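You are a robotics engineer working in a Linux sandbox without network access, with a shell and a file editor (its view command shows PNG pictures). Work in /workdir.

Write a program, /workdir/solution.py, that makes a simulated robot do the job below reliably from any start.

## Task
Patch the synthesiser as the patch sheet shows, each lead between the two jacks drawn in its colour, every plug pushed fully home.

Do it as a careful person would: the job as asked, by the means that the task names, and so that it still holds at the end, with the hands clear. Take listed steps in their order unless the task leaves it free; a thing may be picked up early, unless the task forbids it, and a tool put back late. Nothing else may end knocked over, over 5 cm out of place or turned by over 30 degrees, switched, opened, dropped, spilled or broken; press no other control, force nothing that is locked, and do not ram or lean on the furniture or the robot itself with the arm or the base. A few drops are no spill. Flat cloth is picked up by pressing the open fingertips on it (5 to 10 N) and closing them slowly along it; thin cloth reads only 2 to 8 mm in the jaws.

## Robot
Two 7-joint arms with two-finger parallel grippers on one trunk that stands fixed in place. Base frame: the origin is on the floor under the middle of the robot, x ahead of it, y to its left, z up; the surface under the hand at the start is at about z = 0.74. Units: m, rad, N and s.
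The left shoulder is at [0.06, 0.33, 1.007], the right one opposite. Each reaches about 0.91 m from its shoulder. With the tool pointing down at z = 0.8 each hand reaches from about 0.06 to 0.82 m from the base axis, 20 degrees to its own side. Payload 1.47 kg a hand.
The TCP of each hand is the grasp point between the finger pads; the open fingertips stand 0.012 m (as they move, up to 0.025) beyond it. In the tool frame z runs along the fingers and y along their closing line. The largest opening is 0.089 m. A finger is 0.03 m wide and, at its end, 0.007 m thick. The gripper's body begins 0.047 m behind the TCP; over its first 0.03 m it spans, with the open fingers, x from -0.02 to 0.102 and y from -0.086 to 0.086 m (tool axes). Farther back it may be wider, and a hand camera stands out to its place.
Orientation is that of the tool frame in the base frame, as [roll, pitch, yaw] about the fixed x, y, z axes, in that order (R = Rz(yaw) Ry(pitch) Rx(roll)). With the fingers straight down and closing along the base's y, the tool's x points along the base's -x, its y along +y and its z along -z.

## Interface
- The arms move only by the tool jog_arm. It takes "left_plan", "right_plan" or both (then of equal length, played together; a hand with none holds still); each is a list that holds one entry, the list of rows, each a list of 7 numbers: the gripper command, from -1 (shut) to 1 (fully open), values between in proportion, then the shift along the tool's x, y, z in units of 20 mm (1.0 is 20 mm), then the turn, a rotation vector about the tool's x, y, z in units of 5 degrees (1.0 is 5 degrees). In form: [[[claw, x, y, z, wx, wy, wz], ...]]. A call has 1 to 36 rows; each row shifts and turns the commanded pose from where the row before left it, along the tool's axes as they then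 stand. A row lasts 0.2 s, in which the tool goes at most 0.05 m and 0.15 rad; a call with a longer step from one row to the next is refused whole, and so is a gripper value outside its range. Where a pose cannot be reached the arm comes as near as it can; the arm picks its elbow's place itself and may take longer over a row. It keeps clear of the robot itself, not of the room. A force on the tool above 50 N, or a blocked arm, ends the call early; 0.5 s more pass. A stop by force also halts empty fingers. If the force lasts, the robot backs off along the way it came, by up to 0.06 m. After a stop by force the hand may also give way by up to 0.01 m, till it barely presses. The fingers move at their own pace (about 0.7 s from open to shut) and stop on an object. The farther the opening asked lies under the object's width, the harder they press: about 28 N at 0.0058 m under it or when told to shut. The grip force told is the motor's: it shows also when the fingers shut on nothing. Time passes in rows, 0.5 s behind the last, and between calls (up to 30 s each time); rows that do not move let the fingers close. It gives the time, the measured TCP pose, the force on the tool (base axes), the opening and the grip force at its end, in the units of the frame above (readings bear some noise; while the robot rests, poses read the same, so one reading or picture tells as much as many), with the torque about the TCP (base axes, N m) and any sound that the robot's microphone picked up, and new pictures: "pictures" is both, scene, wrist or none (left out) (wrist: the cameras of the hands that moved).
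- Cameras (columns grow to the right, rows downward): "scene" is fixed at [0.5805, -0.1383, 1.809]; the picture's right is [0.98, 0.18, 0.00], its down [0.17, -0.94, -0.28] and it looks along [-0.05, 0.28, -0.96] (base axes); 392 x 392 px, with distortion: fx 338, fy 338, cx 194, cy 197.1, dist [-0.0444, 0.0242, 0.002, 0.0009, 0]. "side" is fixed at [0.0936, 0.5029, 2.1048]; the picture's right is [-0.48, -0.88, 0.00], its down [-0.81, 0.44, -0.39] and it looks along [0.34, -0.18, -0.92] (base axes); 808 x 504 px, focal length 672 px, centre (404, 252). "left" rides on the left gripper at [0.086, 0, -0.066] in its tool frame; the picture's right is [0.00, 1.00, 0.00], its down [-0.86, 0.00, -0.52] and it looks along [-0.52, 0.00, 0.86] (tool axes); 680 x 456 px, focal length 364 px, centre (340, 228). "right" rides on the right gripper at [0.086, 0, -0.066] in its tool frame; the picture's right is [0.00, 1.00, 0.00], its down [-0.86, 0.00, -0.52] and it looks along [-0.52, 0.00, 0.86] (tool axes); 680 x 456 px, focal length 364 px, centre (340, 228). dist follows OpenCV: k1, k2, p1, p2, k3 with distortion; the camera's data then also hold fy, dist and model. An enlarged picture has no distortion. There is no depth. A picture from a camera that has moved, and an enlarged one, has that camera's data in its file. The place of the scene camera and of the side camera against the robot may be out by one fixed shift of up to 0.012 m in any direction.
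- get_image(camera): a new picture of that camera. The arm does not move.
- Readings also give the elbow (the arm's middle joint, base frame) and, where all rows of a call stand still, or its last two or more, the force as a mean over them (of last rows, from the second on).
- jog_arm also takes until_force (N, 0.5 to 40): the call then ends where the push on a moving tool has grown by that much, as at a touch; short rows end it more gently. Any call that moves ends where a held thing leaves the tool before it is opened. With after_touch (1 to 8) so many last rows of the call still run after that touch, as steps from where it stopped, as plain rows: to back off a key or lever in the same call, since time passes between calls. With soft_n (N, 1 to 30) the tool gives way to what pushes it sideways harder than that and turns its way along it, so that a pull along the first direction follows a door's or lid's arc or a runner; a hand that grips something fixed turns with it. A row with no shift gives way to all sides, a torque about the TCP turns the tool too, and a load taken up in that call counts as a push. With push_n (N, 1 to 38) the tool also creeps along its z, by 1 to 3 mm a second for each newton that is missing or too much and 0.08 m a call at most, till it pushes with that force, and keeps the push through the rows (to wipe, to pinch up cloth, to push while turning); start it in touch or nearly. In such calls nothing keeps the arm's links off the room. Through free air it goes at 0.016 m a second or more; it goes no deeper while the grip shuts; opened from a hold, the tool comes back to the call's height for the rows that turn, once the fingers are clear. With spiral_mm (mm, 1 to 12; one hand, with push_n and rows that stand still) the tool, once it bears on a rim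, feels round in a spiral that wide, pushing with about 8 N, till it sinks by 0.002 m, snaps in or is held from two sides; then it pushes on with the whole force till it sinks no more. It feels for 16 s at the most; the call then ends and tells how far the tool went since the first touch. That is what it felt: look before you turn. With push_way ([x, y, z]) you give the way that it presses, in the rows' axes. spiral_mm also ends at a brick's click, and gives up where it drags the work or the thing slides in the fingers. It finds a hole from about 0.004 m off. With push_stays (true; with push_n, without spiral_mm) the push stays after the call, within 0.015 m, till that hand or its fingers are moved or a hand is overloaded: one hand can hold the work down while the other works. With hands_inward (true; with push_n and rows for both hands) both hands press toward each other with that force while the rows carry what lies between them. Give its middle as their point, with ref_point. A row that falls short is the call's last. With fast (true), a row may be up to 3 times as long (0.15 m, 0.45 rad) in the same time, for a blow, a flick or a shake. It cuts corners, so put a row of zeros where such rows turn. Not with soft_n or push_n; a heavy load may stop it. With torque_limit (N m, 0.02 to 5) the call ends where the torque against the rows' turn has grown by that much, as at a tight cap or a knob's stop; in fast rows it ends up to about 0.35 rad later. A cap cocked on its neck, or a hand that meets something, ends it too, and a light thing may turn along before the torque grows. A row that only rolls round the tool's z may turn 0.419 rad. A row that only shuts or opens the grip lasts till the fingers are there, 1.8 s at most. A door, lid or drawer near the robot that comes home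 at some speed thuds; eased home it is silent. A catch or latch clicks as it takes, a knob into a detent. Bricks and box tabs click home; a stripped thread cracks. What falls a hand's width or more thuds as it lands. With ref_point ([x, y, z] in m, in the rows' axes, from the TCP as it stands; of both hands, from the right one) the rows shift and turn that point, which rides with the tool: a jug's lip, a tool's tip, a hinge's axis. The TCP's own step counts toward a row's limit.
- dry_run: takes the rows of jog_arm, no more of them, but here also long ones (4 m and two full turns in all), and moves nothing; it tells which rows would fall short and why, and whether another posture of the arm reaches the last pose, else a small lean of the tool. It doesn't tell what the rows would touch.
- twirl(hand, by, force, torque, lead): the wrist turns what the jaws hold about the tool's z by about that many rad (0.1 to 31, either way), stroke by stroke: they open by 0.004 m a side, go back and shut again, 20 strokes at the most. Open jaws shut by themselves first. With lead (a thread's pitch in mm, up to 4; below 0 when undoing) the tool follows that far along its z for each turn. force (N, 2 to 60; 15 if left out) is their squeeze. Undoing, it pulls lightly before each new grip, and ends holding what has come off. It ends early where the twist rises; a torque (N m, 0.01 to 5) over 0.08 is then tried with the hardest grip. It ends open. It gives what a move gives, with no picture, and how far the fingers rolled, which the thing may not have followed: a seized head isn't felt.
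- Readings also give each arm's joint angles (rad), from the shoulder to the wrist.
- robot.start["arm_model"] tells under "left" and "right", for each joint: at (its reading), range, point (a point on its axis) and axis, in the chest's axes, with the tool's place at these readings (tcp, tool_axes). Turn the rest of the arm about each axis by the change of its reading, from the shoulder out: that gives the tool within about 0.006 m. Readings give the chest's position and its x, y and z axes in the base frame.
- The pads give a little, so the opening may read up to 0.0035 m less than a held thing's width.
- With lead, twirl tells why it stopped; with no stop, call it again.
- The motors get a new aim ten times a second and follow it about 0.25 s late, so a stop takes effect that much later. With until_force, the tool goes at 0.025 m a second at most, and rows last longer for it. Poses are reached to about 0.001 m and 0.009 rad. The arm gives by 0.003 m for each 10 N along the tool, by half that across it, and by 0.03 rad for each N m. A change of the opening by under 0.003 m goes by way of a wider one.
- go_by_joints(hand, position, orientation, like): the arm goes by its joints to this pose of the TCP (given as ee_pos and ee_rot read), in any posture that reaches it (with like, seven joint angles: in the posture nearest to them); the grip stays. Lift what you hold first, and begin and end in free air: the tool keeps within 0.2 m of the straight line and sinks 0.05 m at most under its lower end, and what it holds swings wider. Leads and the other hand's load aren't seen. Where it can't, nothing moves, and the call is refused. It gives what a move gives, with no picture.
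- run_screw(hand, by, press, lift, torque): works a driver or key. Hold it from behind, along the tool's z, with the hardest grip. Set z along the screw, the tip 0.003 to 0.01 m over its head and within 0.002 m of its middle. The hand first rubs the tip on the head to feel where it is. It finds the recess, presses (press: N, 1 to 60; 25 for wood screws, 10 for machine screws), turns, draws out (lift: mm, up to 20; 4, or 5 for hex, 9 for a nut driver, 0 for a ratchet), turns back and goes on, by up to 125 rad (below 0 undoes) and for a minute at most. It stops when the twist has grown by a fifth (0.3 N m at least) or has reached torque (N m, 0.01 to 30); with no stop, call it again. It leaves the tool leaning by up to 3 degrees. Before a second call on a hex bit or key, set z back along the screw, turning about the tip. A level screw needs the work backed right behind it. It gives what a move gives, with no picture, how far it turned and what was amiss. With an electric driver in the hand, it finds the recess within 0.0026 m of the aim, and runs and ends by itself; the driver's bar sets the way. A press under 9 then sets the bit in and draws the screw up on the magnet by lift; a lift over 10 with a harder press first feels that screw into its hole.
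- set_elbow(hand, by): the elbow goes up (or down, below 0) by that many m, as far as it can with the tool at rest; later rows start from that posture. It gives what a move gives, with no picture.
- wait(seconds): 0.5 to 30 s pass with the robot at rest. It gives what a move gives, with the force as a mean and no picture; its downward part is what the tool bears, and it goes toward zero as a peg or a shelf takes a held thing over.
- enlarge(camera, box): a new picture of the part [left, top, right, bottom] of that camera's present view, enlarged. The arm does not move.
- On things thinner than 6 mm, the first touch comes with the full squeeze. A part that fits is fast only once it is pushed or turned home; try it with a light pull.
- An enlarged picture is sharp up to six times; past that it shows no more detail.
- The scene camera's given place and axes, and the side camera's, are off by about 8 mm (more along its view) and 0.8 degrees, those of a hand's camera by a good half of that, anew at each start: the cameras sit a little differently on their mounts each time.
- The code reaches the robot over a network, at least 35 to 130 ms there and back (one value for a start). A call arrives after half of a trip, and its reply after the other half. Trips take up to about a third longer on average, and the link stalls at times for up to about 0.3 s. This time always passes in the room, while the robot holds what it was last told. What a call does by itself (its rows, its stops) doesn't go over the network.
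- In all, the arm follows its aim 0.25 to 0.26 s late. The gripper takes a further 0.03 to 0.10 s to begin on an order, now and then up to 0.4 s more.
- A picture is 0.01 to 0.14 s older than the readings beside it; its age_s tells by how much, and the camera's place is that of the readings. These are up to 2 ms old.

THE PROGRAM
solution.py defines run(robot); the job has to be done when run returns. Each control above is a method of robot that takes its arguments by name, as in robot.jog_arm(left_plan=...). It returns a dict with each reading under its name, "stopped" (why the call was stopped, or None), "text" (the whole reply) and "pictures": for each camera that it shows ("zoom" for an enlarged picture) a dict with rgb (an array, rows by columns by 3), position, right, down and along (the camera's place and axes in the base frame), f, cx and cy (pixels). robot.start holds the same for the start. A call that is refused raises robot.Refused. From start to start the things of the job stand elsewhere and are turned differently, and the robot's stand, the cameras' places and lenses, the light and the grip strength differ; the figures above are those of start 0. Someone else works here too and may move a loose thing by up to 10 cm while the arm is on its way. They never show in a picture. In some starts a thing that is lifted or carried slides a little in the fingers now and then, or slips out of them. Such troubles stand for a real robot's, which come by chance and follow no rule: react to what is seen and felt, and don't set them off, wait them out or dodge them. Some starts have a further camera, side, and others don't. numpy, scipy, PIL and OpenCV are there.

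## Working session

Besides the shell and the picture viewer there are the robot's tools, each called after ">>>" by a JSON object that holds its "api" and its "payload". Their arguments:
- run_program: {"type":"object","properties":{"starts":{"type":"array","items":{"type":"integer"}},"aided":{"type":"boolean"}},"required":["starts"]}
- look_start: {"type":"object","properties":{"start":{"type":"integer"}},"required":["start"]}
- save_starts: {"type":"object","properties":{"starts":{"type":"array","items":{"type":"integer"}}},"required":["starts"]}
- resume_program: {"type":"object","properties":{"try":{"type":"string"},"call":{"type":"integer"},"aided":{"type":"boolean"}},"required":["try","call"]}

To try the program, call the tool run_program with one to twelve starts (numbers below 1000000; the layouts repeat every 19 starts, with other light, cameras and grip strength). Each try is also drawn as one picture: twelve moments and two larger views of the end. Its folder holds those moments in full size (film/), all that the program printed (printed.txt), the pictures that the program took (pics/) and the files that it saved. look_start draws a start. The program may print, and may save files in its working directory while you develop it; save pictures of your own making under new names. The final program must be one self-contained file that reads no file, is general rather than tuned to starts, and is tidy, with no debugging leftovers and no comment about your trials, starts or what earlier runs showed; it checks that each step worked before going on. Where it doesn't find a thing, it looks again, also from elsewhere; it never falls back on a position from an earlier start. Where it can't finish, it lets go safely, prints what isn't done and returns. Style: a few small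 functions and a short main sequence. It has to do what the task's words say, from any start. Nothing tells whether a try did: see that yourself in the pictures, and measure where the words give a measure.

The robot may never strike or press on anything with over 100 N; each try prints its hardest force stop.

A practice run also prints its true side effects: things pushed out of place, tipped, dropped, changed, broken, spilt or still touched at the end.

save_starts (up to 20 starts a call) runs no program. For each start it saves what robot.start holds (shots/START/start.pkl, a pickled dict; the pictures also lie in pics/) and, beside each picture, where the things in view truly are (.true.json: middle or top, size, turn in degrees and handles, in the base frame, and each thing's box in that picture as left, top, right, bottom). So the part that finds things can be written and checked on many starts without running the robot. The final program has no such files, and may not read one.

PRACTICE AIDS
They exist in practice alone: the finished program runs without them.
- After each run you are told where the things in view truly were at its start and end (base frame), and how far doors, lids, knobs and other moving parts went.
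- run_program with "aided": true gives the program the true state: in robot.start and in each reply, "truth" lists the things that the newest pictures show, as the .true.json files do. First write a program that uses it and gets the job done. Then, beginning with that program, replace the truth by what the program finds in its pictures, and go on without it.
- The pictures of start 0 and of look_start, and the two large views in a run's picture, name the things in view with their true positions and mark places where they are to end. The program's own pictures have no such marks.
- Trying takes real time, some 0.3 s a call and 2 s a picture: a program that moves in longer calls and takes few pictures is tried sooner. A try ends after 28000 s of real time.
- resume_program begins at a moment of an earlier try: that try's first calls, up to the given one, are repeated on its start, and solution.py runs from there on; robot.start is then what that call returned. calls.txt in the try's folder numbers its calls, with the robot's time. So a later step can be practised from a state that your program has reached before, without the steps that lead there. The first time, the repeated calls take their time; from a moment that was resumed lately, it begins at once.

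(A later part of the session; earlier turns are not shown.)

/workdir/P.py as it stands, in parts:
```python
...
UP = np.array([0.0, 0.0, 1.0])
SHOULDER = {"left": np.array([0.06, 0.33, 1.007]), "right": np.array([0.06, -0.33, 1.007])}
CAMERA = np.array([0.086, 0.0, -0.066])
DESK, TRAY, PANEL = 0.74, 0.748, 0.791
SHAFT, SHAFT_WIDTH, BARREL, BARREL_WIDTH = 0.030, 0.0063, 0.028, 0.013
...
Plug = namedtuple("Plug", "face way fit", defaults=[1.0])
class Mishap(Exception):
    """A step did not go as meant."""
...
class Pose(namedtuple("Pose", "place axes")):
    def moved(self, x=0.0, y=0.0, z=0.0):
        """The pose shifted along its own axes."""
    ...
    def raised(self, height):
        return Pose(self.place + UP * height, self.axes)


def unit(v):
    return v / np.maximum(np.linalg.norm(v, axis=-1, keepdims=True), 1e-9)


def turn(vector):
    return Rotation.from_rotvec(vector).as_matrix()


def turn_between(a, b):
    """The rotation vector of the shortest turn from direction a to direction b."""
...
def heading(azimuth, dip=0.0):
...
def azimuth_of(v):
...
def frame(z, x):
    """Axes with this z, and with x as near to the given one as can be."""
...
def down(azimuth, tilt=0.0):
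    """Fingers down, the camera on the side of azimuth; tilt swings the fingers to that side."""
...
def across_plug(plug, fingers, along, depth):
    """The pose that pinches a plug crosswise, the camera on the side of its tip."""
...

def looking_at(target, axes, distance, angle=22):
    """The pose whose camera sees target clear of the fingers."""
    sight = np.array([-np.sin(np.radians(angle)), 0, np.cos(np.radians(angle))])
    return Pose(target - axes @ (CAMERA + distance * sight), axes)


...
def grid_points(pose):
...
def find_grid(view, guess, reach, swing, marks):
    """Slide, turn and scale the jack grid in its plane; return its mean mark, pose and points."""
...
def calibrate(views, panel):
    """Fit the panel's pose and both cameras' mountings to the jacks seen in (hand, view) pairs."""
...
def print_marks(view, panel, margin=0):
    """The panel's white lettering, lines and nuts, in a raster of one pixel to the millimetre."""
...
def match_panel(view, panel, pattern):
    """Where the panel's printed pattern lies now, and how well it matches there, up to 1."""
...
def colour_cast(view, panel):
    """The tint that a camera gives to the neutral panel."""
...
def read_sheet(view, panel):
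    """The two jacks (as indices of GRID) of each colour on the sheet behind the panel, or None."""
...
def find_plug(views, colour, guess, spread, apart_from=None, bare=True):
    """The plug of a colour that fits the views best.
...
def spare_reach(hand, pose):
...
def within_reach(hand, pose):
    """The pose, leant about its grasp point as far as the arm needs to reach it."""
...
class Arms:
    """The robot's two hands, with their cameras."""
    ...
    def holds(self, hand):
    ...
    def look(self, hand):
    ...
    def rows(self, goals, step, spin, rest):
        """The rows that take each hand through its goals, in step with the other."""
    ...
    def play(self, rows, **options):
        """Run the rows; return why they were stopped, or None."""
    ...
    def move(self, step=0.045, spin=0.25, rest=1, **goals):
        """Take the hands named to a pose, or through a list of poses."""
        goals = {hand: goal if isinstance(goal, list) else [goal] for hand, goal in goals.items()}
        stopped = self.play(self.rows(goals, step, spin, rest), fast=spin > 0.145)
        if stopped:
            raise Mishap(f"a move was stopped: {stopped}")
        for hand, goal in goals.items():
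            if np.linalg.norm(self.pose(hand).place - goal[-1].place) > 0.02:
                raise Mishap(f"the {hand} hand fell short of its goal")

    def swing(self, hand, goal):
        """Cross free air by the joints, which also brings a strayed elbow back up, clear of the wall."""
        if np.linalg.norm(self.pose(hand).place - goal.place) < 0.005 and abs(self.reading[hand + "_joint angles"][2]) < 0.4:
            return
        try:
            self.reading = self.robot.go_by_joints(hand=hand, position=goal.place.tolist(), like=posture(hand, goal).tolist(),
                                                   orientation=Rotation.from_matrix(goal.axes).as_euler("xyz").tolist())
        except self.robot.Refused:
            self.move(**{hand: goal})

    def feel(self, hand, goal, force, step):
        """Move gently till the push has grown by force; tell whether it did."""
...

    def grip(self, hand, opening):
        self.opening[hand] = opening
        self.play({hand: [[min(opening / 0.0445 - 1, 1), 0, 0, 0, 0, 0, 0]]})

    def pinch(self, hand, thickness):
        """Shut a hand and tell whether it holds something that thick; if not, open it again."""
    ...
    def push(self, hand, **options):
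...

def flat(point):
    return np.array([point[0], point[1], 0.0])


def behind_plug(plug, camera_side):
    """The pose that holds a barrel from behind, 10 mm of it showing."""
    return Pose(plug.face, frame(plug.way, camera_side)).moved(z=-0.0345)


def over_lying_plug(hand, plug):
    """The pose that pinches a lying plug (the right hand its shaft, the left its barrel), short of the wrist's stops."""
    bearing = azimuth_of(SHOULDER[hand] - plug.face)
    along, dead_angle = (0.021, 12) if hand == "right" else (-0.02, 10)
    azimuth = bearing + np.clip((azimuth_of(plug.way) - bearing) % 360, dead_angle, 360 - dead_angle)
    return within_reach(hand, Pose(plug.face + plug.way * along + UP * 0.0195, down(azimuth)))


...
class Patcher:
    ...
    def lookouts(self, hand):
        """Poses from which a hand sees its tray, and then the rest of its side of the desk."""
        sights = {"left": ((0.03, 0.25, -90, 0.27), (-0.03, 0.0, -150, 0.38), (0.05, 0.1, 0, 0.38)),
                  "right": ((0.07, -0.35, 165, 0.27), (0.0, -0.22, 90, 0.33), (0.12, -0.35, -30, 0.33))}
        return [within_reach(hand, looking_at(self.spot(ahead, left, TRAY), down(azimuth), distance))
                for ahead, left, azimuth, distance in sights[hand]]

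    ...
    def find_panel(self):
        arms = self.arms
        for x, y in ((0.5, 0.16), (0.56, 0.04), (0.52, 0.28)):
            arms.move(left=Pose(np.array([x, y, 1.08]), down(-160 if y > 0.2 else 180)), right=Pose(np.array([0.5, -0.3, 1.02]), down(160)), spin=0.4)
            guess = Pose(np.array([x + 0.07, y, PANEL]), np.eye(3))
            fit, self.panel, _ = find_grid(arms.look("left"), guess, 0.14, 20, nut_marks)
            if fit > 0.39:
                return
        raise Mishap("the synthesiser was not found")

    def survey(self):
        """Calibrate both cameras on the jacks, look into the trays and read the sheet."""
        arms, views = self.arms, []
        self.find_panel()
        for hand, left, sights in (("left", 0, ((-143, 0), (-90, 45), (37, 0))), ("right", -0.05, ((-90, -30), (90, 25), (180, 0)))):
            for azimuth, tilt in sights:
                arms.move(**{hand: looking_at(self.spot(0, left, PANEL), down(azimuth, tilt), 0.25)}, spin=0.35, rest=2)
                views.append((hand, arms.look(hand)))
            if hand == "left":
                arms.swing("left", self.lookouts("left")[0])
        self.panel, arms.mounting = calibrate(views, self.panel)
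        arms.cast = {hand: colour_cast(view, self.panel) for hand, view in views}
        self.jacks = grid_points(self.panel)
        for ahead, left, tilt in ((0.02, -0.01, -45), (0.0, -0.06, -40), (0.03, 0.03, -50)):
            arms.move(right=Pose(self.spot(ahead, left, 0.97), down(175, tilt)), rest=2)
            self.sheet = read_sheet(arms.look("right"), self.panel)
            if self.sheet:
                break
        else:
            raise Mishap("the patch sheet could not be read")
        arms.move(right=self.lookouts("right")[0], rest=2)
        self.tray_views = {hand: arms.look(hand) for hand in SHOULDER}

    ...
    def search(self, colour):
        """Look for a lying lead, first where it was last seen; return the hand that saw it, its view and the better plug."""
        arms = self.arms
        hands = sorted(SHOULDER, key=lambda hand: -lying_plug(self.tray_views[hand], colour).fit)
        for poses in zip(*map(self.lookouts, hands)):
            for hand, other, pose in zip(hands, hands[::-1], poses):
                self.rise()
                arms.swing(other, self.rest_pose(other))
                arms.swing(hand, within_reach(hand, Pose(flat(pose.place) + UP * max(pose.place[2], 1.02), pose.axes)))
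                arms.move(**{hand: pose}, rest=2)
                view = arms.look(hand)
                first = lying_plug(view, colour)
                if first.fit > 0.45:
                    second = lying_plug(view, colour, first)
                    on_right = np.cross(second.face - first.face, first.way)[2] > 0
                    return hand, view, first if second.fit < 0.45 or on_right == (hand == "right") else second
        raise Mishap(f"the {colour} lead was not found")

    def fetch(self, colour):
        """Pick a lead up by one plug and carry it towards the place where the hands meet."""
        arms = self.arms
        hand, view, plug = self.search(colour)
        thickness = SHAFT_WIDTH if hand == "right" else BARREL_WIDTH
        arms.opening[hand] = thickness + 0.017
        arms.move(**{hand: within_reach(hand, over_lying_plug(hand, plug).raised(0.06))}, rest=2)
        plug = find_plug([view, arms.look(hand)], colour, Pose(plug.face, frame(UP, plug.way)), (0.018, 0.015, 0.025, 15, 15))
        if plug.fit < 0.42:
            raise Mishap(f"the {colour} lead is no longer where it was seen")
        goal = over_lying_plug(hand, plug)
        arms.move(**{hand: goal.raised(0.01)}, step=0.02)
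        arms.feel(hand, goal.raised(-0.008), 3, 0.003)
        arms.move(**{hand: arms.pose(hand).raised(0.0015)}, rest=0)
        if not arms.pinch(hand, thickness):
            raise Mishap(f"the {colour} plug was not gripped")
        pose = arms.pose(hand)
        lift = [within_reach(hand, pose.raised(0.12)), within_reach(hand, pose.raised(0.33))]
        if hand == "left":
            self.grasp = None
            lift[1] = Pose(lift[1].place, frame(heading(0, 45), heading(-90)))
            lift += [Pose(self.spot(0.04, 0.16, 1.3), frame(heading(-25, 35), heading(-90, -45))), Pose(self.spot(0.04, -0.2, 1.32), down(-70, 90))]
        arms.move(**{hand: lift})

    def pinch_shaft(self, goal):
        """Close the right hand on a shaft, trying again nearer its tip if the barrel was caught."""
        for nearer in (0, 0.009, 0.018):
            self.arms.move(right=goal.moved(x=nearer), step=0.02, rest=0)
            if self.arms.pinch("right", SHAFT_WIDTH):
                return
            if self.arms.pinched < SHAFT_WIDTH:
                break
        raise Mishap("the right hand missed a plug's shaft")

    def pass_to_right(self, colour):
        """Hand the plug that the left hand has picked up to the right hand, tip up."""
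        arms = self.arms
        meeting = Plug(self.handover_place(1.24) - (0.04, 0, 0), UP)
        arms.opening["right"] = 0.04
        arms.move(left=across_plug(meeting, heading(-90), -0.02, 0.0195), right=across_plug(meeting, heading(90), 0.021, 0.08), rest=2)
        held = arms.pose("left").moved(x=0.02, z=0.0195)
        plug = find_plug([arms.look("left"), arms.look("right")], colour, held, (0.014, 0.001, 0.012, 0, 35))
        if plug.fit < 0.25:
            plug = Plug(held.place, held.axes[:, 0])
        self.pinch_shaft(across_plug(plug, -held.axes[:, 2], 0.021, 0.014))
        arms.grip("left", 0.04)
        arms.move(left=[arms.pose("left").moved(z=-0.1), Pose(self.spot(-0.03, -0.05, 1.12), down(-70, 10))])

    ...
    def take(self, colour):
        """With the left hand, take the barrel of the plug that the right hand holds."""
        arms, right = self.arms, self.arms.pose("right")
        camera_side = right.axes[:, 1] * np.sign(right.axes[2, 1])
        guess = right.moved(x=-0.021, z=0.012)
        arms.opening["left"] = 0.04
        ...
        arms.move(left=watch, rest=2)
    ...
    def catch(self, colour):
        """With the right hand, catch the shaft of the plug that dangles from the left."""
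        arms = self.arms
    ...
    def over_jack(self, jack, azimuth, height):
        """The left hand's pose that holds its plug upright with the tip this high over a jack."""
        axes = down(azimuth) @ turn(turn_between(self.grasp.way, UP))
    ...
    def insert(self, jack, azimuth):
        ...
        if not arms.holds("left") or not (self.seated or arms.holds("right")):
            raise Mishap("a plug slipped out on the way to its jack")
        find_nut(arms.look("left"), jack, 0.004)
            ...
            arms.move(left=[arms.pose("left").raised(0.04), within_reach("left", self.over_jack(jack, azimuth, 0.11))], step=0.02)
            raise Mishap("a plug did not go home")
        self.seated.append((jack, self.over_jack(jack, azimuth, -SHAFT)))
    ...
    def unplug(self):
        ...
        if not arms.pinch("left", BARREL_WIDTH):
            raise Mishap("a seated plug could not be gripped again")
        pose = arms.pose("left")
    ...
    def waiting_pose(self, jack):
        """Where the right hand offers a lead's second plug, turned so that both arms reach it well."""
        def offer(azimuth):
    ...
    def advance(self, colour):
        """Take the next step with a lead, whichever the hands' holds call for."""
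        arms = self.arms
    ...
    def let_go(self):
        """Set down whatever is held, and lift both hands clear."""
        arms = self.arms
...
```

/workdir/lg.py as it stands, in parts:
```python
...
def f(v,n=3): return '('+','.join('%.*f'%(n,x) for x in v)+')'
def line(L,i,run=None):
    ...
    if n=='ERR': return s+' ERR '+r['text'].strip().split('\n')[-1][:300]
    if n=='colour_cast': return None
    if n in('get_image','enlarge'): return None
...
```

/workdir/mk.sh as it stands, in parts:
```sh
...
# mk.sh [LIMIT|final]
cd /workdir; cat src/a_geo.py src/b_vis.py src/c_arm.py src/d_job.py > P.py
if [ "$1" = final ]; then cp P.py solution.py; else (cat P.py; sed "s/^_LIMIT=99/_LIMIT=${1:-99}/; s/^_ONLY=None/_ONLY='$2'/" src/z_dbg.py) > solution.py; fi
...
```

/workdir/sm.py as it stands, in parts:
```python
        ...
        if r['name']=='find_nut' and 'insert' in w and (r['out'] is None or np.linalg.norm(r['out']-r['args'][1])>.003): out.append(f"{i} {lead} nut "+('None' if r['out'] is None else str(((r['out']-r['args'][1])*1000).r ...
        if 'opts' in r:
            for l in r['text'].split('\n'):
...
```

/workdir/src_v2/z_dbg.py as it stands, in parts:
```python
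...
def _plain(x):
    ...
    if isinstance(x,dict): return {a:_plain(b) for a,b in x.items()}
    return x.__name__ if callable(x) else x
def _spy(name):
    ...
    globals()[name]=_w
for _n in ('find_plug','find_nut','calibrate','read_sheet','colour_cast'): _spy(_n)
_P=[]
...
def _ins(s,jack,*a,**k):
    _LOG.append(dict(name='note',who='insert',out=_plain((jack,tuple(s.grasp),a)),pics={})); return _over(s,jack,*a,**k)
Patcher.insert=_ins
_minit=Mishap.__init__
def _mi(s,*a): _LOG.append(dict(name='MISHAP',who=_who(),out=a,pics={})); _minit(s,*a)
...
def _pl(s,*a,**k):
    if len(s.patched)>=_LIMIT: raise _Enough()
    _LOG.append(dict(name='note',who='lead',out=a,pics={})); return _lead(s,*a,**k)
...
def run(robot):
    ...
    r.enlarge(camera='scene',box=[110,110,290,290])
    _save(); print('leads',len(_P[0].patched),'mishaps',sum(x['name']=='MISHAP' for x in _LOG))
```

```bash
cd /workdir && python3 - <<'E'
s=open('src/a_geo.py').read()
s=s.replace('''        return Pose(self.place + UP * height, self.axes)
''','''        return Pose(self.place + UP * height, self.axes)

    def at_height(self, height):
        return self.raised(height - self.place[2])
''')
s=s.replace('''def turn(vector):''','''def flat(point):
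    return np.array([point[0], point[1], 0.0])


def turn(vector):''')
s=s.replace('''def looking_at(''','''def behind_plug(plug, camera_side):
    """The pose that holds a barrel from behind, 10 mm of it showing."""
    return Pose(plug.face, frame(plug.way, camera_side)).moved(z=-FINGER - 0.01)


def looking_at(''')
s=s.replace("CAMERA = np.array([0.086, 0.0, -0.066])\nDESK, TRAY, PANEL = 0.74, 0.748, 0.791","CAMERA, FINGER = np.array([0.086, 0.0, -0.066]), 0.0245\nTRAY, PANEL = 0.748, 0.791")
open('src/a_geo.py','w').write(s)

s=open('src/c_arm.py').read()
a=s.index("        stopped = self.play(self.rows(goals"); b=s.index("    def swing(")
s=s[:a]+'''        for _ in range(2):
            stopped = self.play(self.rows(goals, step, spin, rest), fast=spin > 0.145)
            if stopped:
                raise Mishap(f"a move was stopped: {stopped}")
            goals = {hand: goal[-1:] for hand, goal in goals.items()}
            if all(np.linalg.norm(self.pose(hand).place - goal.place) < 0.02 for hand, (goal,) in goals.items()):
                return
        raise Mishap("a hand fell short of its goal")

'''+s[b:]
a=s.index("    def grip(")
s=s[:a]+'''    def lift(self, hand, height):
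        """Raise a hand gently out of the leads; where one catches, slacken it and slip out from under it."""
        for twist in (0.4, -0.8, 1.2, -1.6, 0.8, 0):
            start = self.pose(hand)
            if not self.feel(hand, within_reach(hand, start.at_height(height)), 5, 0.02):
                return
            pose, force = self.pose(hand), np.array(self.reading[hand + "_force"])
            hook = np.cross(force, self.reading[hand + "_moment"])
            aside = unit(flat(hook)) * -0.02 * (pose.place[2] > PANEL + 0.075)
            slack = max(start.place[2] - pose.place[2], -0.015)
            self.move(**{hand: Pose(pose.place + aside + UP * slack, pose.axes @ turn(UP * twist))}, step=0.01, spin=0.14, rest=0)
        self.move(**{hand: within_reach(hand, self.pose(hand).at_height(height))}, step=0.008, rest=0)

'''+s[a:]
open('src/c_arm.py','w').write(s)
E
cat > src/d_job.py <<'E'


# The job

def over_lying_plug(hand, plug):
    """The pose that pinches a lying plug (the right hand its shaft, the left its barrel), short of the wrist's stops."""
    bearing = azimuth_of(SHOULDER[hand] - plug.face)
    along, dead_angle = (0.021, 12) if hand == "right" else (-0.02, 10)
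    azimuth = bearing + np.clip((azimuth_of(plug.way) - bearing) % 360, dead_angle, 360 - dead_angle)
    return within_reach(hand, Pose(plug.face + plug.way * along + UP * 0.0195, down(azimuth)))


def lying_plug(view, colour, apart_from=None):
    sight = view.axes @ (0, -0.15, 1)
    middle = view.place - sight * (view.place[2] - TRAY - 0.025) / sight[2]
    return find_plug([view], colour, Pose(middle, np.eye(3)), (0.22, 0.22, 0.03, 180, 10), apart_from)


def offered_plug(right):
    """Where a plug lies in the right hand in this pose, and the side on which the left's camera goes to take it."""
    return Plug(right.moved(x=-0.021, z=0.012).place, right.axes[:, 0]), right.axes[:, 1] * np.sign(right.axes[2, 1])


class Patcher:
    def __init__(self, robot):
        self.arms = Arms(robot)
        self.origin = self.panel = self.pattern = self.grasp = None
        self.sheet, self.tray_views = {}, {}
        self.seated = {}  # for each jack with a plug in it, the left camera's azimuth when it went in

    def spot(self, ahead, left, height):
        """A point given from where the panel's middle was first found, at a height over the floor."""
        return flat(self.origin) + (ahead, left, height)

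    def jack(self, index):
        return grid_points(self.panel)[index]

    def open_jacks(self, colour):
        return [index for index in self.sheet[colour] if index not in self.seated]

    def rest_pose(self, hand):
        if hand == "left":
            return Pose(self.spot(-0.03, 0.02, 1.08), down(-30))
        return Pose(self.spot(-0.02, -0.42, 1.02), down(120))

    def lookouts(self, hand):
        """Poses from which a hand sees its tray, and then the rest of its side of the desk."""
        sights = {"left": ((0.03, 0.25, -90, 0.27), (-0.03, 0.0, -150, 0.38), (0.05, 0.1, 0, 0.38)),
                  "right": ((0.07, -0.35, 165, 0.27), (0.0, -0.22, 90, 0.33), (0.12, -0.35, -30, 0.33))}
        return [within_reach(hand, looking_at(self.spot(ahead, left, TRAY), down(azimuth), distance))
                for ahead, left, azimuth, distance in sights[hand]]

    def handover_place(self, height):
        place = self.spot(0.09, -0.27, height)
        return np.array([min(place[0], 0.68), place[1], height])

    def find_panel(self):
        arms = self.arms
        for x, y in ((0.5, 0.16), (0.56, 0.04), (0.52, 0.28)):
            arms.move(left=Pose(np.array([x, y, 1.08]), down(-160 if y > 0.2 else 180)), right=Pose(np.array([0.5, -0.3, 1.02]), down(160)), spin=0.4)
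            guess = Pose(np.array([x + 0.07, y, PANEL]), np.eye(3))
            fit, self.panel, _ = find_grid(arms.look("left"), guess, 0.14, 20, nut_marks)
            if fit > 0.39:
                self.origin = self.panel.place
                return
        raise Mishap("the synthesiser was not found")

    def survey(self):
        """Calibrate both cameras on the jacks, look into the trays and read the sheet."""
        arms, views = self.arms, []
        self.rise()
        self.find_panel()
        for hand, left, sights in (("left", 0, ((-143, 0), (-90, 45), (37, 0))), ("right", -0.05, ((-90, -30), (90, 25), (180, 0)))):
            for azimuth, tilt in sights:
                arms.move(**{hand: looking_at(self.spot(0, left, PANEL), down(azimuth, tilt), 0.25)}, spin=0.35, rest=2)
                views.append((hand, arms.look(hand)))
            if hand == "left":
                arms.swing("left", self.lookouts("left")[0])
        self.panel, arms.mounting = calibrate(views, self.panel)
        self.pattern = np.mean([print_marks(view, self.panel) for _, view in views], axis=0)
        arms.cast = {hand: arms.cast[hand] * colour_cast(view, self.panel) for hand, view in views}
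        for ahead, left, tilt in ((0.02, -0.01, -45), (0.0, -0.06, -40), (0.03, 0.03, -50)):
            arms.move(right=Pose(self.spot(ahead, left, 0.97), down(175, tilt)), rest=2)
            sheet = read_sheet(arms.look("right"), self.panel)
            if sheet:
                break
        else:
            raise Mishap("the patch sheet could not be read")
        arms.move(right=self.lookouts("right")[0], rest=2)
        self.sheet, self.tray_views = sheet, {hand: arms.look(hand) for hand in SHOULDER}
        arms.move(**{hand: within_reach(hand, arms.pose(hand).at_height(1.01)) for hand in SHOULDER}, rest=0)

    def relocate(self, view, index, least, most):
        """Follow the synthesiser if this view shows a jack to have shifted by an amount within these bounds."""
        panel, likeness = match_panel(view, self.panel, self.pattern)
        if likeness > 0.3 and least < np.linalg.norm(grid_points(panel)[index] - self.jack(index)) < most:
            self.panel = panel

    def rise(self):
        """Lift empty hands that are low clear of the desk and the leads."""
        for hand in SHOULDER:
            if self.arms.pose(hand).place[2] < 0.97 and not self.arms.holds(hand):
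                self.arms.move(**{hand: within_reach(hand, self.arms.pose(hand).moved(z=-0.025))}, step=0.01, rest=0)
                self.arms.lift(hand, 1.01)

    def search(self, colour):
        """Look for a lying lead, first where it was last seen; return the hand that saw it, its view and the better plug."""
        arms = self.arms
        hands = sorted(SHOULDER, key=lambda hand: -lying_plug(self.tray_views[hand], colour).fit)
        for poses in zip(*map(self.lookouts, hands)):
            for hand, other, pose in zip(hands, hands[::-1], poses):
                self.rise()
                arms.swing(other, self.rest_pose(other))
                arms.swing(hand, within_reach(hand, pose.at_height(max(pose.place[2], 1.02))))
                arms.move(**{hand: pose}, rest=2)
                view = arms.look(hand)
                first = lying_plug(view, colour)
                if first.fit > 0.48:
                    second = lying_plug(view, colour, first)
                    on_right = np.cross(second.face - first.face, first.way)[2] > 0
                    return hand, view, first if second.fit < 0.48 or on_right == (hand == "right") else second
        raise Mishap("it was not found")

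    def fetch(self, colour):
        """Pick a lead up by one plug and carry it towards the place where the hands meet."""
        arms = self.arms
        hand, view, plug = self.search(colour)
        thickness = SHAFT_WIDTH if hand == "right" else BARREL_WIDTH
        arms.opening[hand] = thickness + 0.017
        arms.move(**{hand: within_reach(hand, over_lying_plug(hand, plug).raised(0.06))}, rest=2)
        plug = find_plug([view, arms.look(hand)], colour, Pose(plug.face, frame(UP, plug.way)), (0.018, 0.015, 0.025, 15, 15))
        if plug.fit < 0.42:
            raise Mishap("it was no longer where it had been seen")
        goal = over_lying_plug(hand, plug)
        arms.move(**{hand: goal.raised(0.01)}, step=0.02)
        arms.feel(hand, goal.raised(-0.008), 3, 0.003)
        arms.move(**{hand: arms.pose(hand).raised(0.0015)}, rest=0)
        if not arms.pinch(hand, thickness):
            raise Mishap("its plug was not gripped")
        pose, self.grasp = arms.pose(hand), None
        if abs(plug.face[1] - self.panel.place[1]) < 0.2:
            arms.lift(hand, 1.2)
        elif hand == "right":
            arms.move(right=[within_reach(hand, pose.raised(0.12)), within_reach(hand, pose.raised(0.33))])
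        else:
            arms.move(left=[within_reach(hand, pose.raised(0.12)),
                            Pose(pose.raised(0.33).place, frame(heading(0, 45), heading(-90))),
                            Pose(self.spot(0.04, 0.16, 1.3), frame(heading(-25, 35), heading(-90, -45))),
                            Pose(self.spot(0.04, -0.2, 1.32), down(-70, 90))])

    def pinch_shaft(self, goal):
        """Close the right hand on a shaft, trying again nearer its tip if the barrel was caught."""
        for nearer in (0, 0.009, 0.018):
            self.arms.move(right=goal.moved(x=nearer), step=0.02, rest=0)
            if self.arms.pinch("right", SHAFT_WIDTH):
                return
            if self.arms.pinched < SHAFT_WIDTH:
                break
        raise Mishap("the right hand missed a plug's shaft")

    def pass_to_right(self, colour):
        """Hand the plug that the left hand has picked up to the right hand, tip up."""
        arms = self.arms
        meeting = Plug(self.handover_place(1.24) - (0.04, 0, 0), UP)
        arms.opening["right"] = 0.04
        arms.move(left=across_plug(meeting, heading(-90), -0.02, 0.0195), right=across_plug(meeting, heading(90), 0.021, 0.08), rest=2)
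        held = arms.pose("left").moved(x=0.02, z=0.0195)
        plug = find_plug([arms.look("left"), arms.look("right")], colour, held, (0.014, 0.001, 0.012, 0, 35))
        if plug.fit < 0.25:
            plug = Plug(held.place, held.axes[:, 0])
        self.pinch_shaft(across_plug(plug, -held.axes[:, 2], 0.021, 0.014))
        arms.grip("left", 0.04)
        arms.move(left=[arms.pose("left").moved(z=-0.1), Pose(self.spot(-0.03, -0.05, 1.12), down(-70, 10))])

    def present(self):
        """Hold the right hand's plug out in free air, where the left hand can take it."""
        arms = self.arms
        self.rise()
        if arms.pose("right").place[2] < 1.05:
            arms.swing("left", self.rest_pose("left").raised(0.1))
            arms.lift("right", 1.2)
        arms.move(right=across_plug(Plug(self.handover_place(1.16), heading(0, 20)), heading(90), 0.021, 0.014), spin=0.2)

    def take(self, colour):
        """With the left hand, take the barrel of the plug that the right hand holds."""
        arms = self.arms
        guess, camera_side = offered_plug(arms.pose("right"))
        arms.opening["left"] = 0.04
        watch = behind_plug(guess, camera_side).moved(x=0.05, z=-0.04)
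        arms.swing("left", watch.moved(x=0.015, z=-0.02))
        arms.move(left=watch, rest=2)
        plug = find_plug([arms.look("left")], colour, Pose(guess.face, arms.pose("right").axes), (0.014, 0.0005, 0.022, 0, 40), bare=False)
        if plug.fit < 0.4:
            raise Mishap("its plug was not seen in the right hand")
        goal = behind_plug(plug, camera_side)
        arms.move(left=[goal.moved(x=0.03, z=-0.003), goal], step=0.015, spin=0.14)
        if not arms.pinch("left", BARREL_WIDTH):
            arms.move(left=[goal.moved(x=0.03, z=-0.003), watch], rest=0)
            raise Mishap("the left hand missed a barrel")
        left, right = arms.pose("left"), arms.pose("right")
        way = unit(np.cross(left.axes[:, 1], right.axes[:, 1]))
        way *= np.sign(way @ plug.way)
        normals = np.array([left.axes[:, 1], right.axes[:, 1], way])
        face = np.linalg.solve(normals, np.sum(normals * [left.place, right.place, plug.face], axis=1))
        self.grasp = Plug((face - left.place) @ left.axes, way @ left.axes)
        arms.grip("right", 0.035)
        arms.move(right=within_reach("right", arms.pose("right").moved(z=-0.055)), rest=0)

    def give_back(self, right):
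        """Let the right hand pinch the left's plug again in this pose, which squares one that has turned in the fingers."""
        arms = self.arms
        goal = behind_plug(*offered_plug(right))
        arms.opening["right"] = 0.05
        arms.move(left=goal, right=within_reach("right", right.moved(z=-0.055)), step=0.03, spin=0.18)
        self.pinch_shaft(right)
        arms.grip("left", 0.04)
        arms.move(left=[goal.moved(x=0.03, z=-0.003), goal.moved(x=0.065, z=-0.06)], step=0.02, rest=0)

    def catch(self, colour):
        """With the right hand, catch the shaft of the plug that dangles from the left."""
        arms = self.arms
        hang = behind_plug(Plug(self.handover_place(1.23), heading(0, 10)), UP)
        guess = Pose(hang.place + (-0.04, 0, -0.28), frame(heading(90), -UP))
        if np.linalg.norm(arms.pose("left").place - hang.place) > 0.12:
            self.rise()
            arms.swing("right", self.rest_pose("right"))
            arms.lift("left", 1.22)
        arms.opening["right"] = 0.07
        arms.move(left=hang, right=guess.moved(x=0.021, z=-0.09), rest=4)
        plug = find_plug([arms.look("right")], colour, guess, (0.04, 0.059, 0.04, 30, 25))
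        if plug.fit < 0.4:
            raise Mishap("its loose plug was not seen")
        arms.move(right=across_plug(Plug(plug.face, -UP), heading(90), 0.022, 0.05), rest=2)
        plug = find_plug([arms.look("right")], colour, Pose(plug.face, guess.axes), (0.02, 0.04, 0.03, 30, 25))
        if plug.fit < 0.4:
            raise Mishap("its loose plug was lost from sight")
        self.pinch_shaft(across_plug(plug, heading(90), 0.024, 0.01))

    def over_jack(self, index, azimuth, height):
        """The left hand's pose that holds its plug upright with the tip this high over a jack."""
        axes = down(azimuth) @ turn(turn_between(self.grasp.way, UP))
        return within_reach("left", Pose(self.jack(index) + UP * (height + SHAFT) - axes @ self.grasp.face, axes))

    def insert(self, index, azimuth):
        """From above a jack, push the left hand's plug home, let go and rise clear; tell whether it found the hole."""
        arms, both = self.arms, self.arms.holds("right")
        self.relocate(arms.look("left"), index, 0.004, 0.2)
        arms.move(left=[self.over_jack(index, azimuth, 0.08), self.over_jack(index, azimuth, 0.015)], step=0.025, rest=2)
        if not arms.holds("left") or arms.holds("right") != both:
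            raise Mishap("a plug slipped out on the way to its jack")
        self.relocate(arms.look("left"), index, 0.0015, 0.01)
        arms.move(left=self.over_jack(index, azimuth, 0.003), step=0.006, rest=0)
        arms.heard.clear()
        arms.push("left", push_n=26, spiral_mm=7)
        if "snap" not in arms.heard and arms.pose("left").place[2] > self.over_jack(index, azimuth, -0.014).place[2]:
            arms.move(left=arms.pose("left").raised(0.02), step=0.008, rest=0)
            arms.lift("left", 0.99)
            return False
        self.seated[index] = azimuth
        arms.grip("left", 0.026)
        if "snap" in arms.heard:
            arms.lift("left", 1.0)
        else:
            self.press_home(index)
        return True

    def straddle(self, index, height):
        """Bring the left's open fingertips down to this height over a jack, one on each side of its plug."""
        arms, pose = self.arms, Pose(self.jack(index) + UP * (height + FINGER), down(self.seated[index]))
        arms.opening["left"] = 0.026
        if np.linalg.norm(flat(arms.pose("left").place - pose.place)) > 0.01:
            self.rise()
            arms.swing("left", within_reach("left", pose.at_height(1.02)))
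        arms.move(left=[pose.at_height(min(arms.pose("left").place[2], 0.9)), pose], step=0.02)

    def press_home(self, index):
        """Push on a barrel's shoulder, which also tells whether the plug is there and how deep it sits."""
        arms = self.arms
        self.straddle(index, BARREL + 0.013)
        arms.grip("left", 0.009)
        arms.feel("left", arms.pose("left").raised(-0.024), 30, 0.0015)
        proud = arms.pose("left").place[2] - self.jack(index)[2] - FINGER - BARREL
        arms.grip("left", 0.026)
        if proud > 0.002:
            self.unplug(index)
        else:
            arms.lift("left", 1.0)
        if proud < -0.004:
            del self.seated[index]
        if abs(proud + 0.001) > 0.003:
            raise Mishap("a plug did not go home")

    def unplug(self, index):
        """Draw a plug out again with the left hand."""
        arms = self.arms
        self.straddle(index, 0.01)
        if not arms.pinch("left", BARREL_WIDTH):
            if arms.pinched < 0.006:
                del self.seated[index]
            raise Mishap("a seated plug could not be gripped again")
        pose = arms.pose("left")
        self.grasp = Plug((self.jack(index) - pose.place) @ pose.axes, -UP @ pose.axes)
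        del self.seated[index]
        arms.move(left=pose.raised(0.036), step=0.005, rest=0)
        arms.lift("left", 0.97)

    def camera_azimuth(self, index):
        """A side for the left hand's camera over a lead's first jack, clear of the leads already in."""
        loops = [grid_points(self.panel)[pair] for colour, pair in self.sheet.items() if not self.open_jacks(colour)]

        def room(azimuth):
            camera = self.jack(index) + heading(azimuth) * 0.08
            return min([np.linalg.norm(a + (b - a) * part - camera) for a, b in loops for part in np.linspace(0, 1, 6)], default=1)

        return max((115, 90, 0, -30), key=lambda azimuth: min(room(azimuth), 0.038))

    def waiting_pose(self, index):
        """Where the right hand offers a lead's second plug, turned so that both arms reach it well."""
        def offer(azimuth):
            plug = Plug(self.jack(index) + (-0.085, -0.14, 0.13), heading(azimuth + 90, 55))
            right = across_plug(plug, heading(azimuth), 0.021, 0.01)
            left = behind_plug(plug, UP).moved(x=0.07, z=-0.07)
            return min(spare_reach("right", right.moved(z=-0.05)), spare_reach("left", left), 0.04), right

        return max(map(offer, (135, 130, 125, 120, 115)), key=lambda pair: pair[0])[1]

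    def plug_first(self, index):
        """Put the left hand's plug in while the right holds the other; after a miss, the left hand lets go to take hold anew."""
        arms, azimuth = self.arms, self.camera_azimuth(index)
        arms.move(left=self.over_jack(index, azimuth, 0.17), right=self.waiting_pose(index), step=0.035, spin=0.18, rest=2)
        if not self.insert(index, azimuth):
            arms.move(**{hand: within_reach(hand, arms.pose(hand).at_height(1.2)) for hand in SHOULDER}, step=0.03)
            arms.grip("left", 0.04)
            arms.move(left=self.rest_pose("left").raised(0.1))
            raise Mishap("a plug missed its jack")

    def plug_second(self, index, first):
        self.arms.move(left=self.over_jack(index, -60, 0.11), right=self.rest_pose("right"), step=0.04, rest=2)
        if not self.insert(index, -60):
            self.give_back(self.waiting_pose(first))
            raise Mishap("a plug missed its jack")

    def advance(self, colour):
        """Take the next step with a lead, whichever the hands' holds call for."""
        left, right = self.arms.holds("left"), self.arms.holds("right")
        index, tied = self.open_jacks(colour)[0], [index for index in self.sheet[colour] if index in self.seated]
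        if tied and left:
            self.plug_second(index, *tied)
        elif tied and right:
            self.rise()
            self.take(colour)
        elif tied:
            self.unplug(*tied)
        elif left and not self.grasp:
            self.pass_to_right(colour)
        elif left and right:
            self.plug_first(index)
        elif left:
            self.catch(colour)
        elif right:
            self.present()
            self.take(colour)
        else:
            self.fetch(colour)

    def let_go(self, colour):
        """Set down whatever is held, and lift both hands clear."""
        arms = self.arms
        for hand in SHOULDER:
            if arms.holds(hand) and len(self.open_jacks(colour)) == 2 and not (hand == "left" and arms.holds("right")):
                tray = self.lookouts(hand)[0]
                arms.move(**{hand: [within_reach(hand, tray.at_height(height)) for height in (1.15, TRAY + 0.07)]})
            arms.grip(hand, 0.03)
        self.rise()

    def patch_lead(self, colour):
        """Work at one lead till both its plugs are home; start afresh where the same mishap repeats."""
        mishaps = []
        while self.open_jacks(colour) and len(mishaps) < 6:
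            try:
                if mishaps[-2:] == mishaps[-1:] * 2 != []:
                    mishaps.append(None)
                    self.let_go(colour)
                self.advance(colour)
            except Mishap as mishap:
                mishaps.append(str(mishap))
        if self.open_jacks(colour):
            print(f"The {colour} lead is not patched: {mishaps[-1]}.")
            self.let_go(colour)

    def inspect(self):
        arms, views = self.arms, []
        for azimuth, left in ((-105, -0.03), (-145, 0), (-178, 0.04)):
            arms.move(left=looking_at(self.panel.place + (0, left, 0), down(azimuth, -20), 0.33), rest=2)
            views.append(arms.look("left"))


def lead_order(sheet):
    return sorted(sheet, key=lambda name: np.mean([k // 3 - 0.6 * (k % 3) for k in sheet[name]]))


def run(robot):
    patcher = Patcher(robot)
    patcher.survey()
    for colour in lead_order(patcher.sheet):
        patcher.patch_lead(colour)
        if colour in ("red", "blue", "orange"):
            patcher.inspect()
E
python3 - <<'E'
s=open('/workdir/src/z_dbg.py').read()
s=s.replace("'colour_cast'): _spy(_n)","'colour_cast','match_panel'): _spy(_n)")
s=s.replace("    return x.__name__ if","    if isinstance(x,np.ndarray) and x.size>99: return None\n    return x.__name__ if")
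s=s.replace("out=_plain((jack,tuple(s.grasp),a))","out=_plain((s.jack(jack),tuple(s.grasp),a))")
s=s.replace("if len(s.patched)>=_LIMIT","if len(s.seated)>=2*_LIMIT").replace("len(_P[0].patched)","len(_P[0].seated)/2")
s=s.replace("_minit=Mishap","""_feel=Arms.feel
def _fl(s,hand,goal,force,step):
    o=_feel(s,hand,goal,force,step)
    if o and force==5: s.robot.get_image(camera=hand); s.robot.enlarge(camera='scene',box=[140,120,260,240])
    return o
Arms.feel=_fl
_minit=Mishap""")
open('/workdir/src/z_dbg.py','w').write(s)
s=open('/workdir/sm.py').read()
s=s.replace("        if 'opts' in r:","""        if r['name']=='match_panel':
            dd=np.linalg.norm(r['out'][0][0]-r['args'][1][0])*1000
            if dd>4 or r['out'][1]<.33: out.append(f"{i} {lead} panel {dd:.1f}mm like {r['out'][1]:.2f}")
        if 'lift.feel' in r['who'] and r.get('stopped'):
            h='left' if 'left_plan' in r['opts'] else 'right'
            out.append(f"{i} {lead} SNAG {h[0]} z{r[h+'_ee_pos'][2]:.3f} F{r[h+'_force']} M{r[h+'_moment']}")
        if 'opts' in r:""")
open('/workdir/sm.py','w').write(s)
s=open('/workdir/lg.py').read()
s=s.replace("    if n=='colour_cast'","    if n=='match_panel': return s+' PANEL '+f((r['out'][0][0]-r['args'][1][0])*1000,1)+' %.2f'%r['out'][1]\n    if n=='colour_cast'")
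open('/workdir/lg.py','w').write(s)
E
./mk.sh 9; python3 -m pyflakes P.py 2>/dev/null | head
```

```text
1004 solution.py
```

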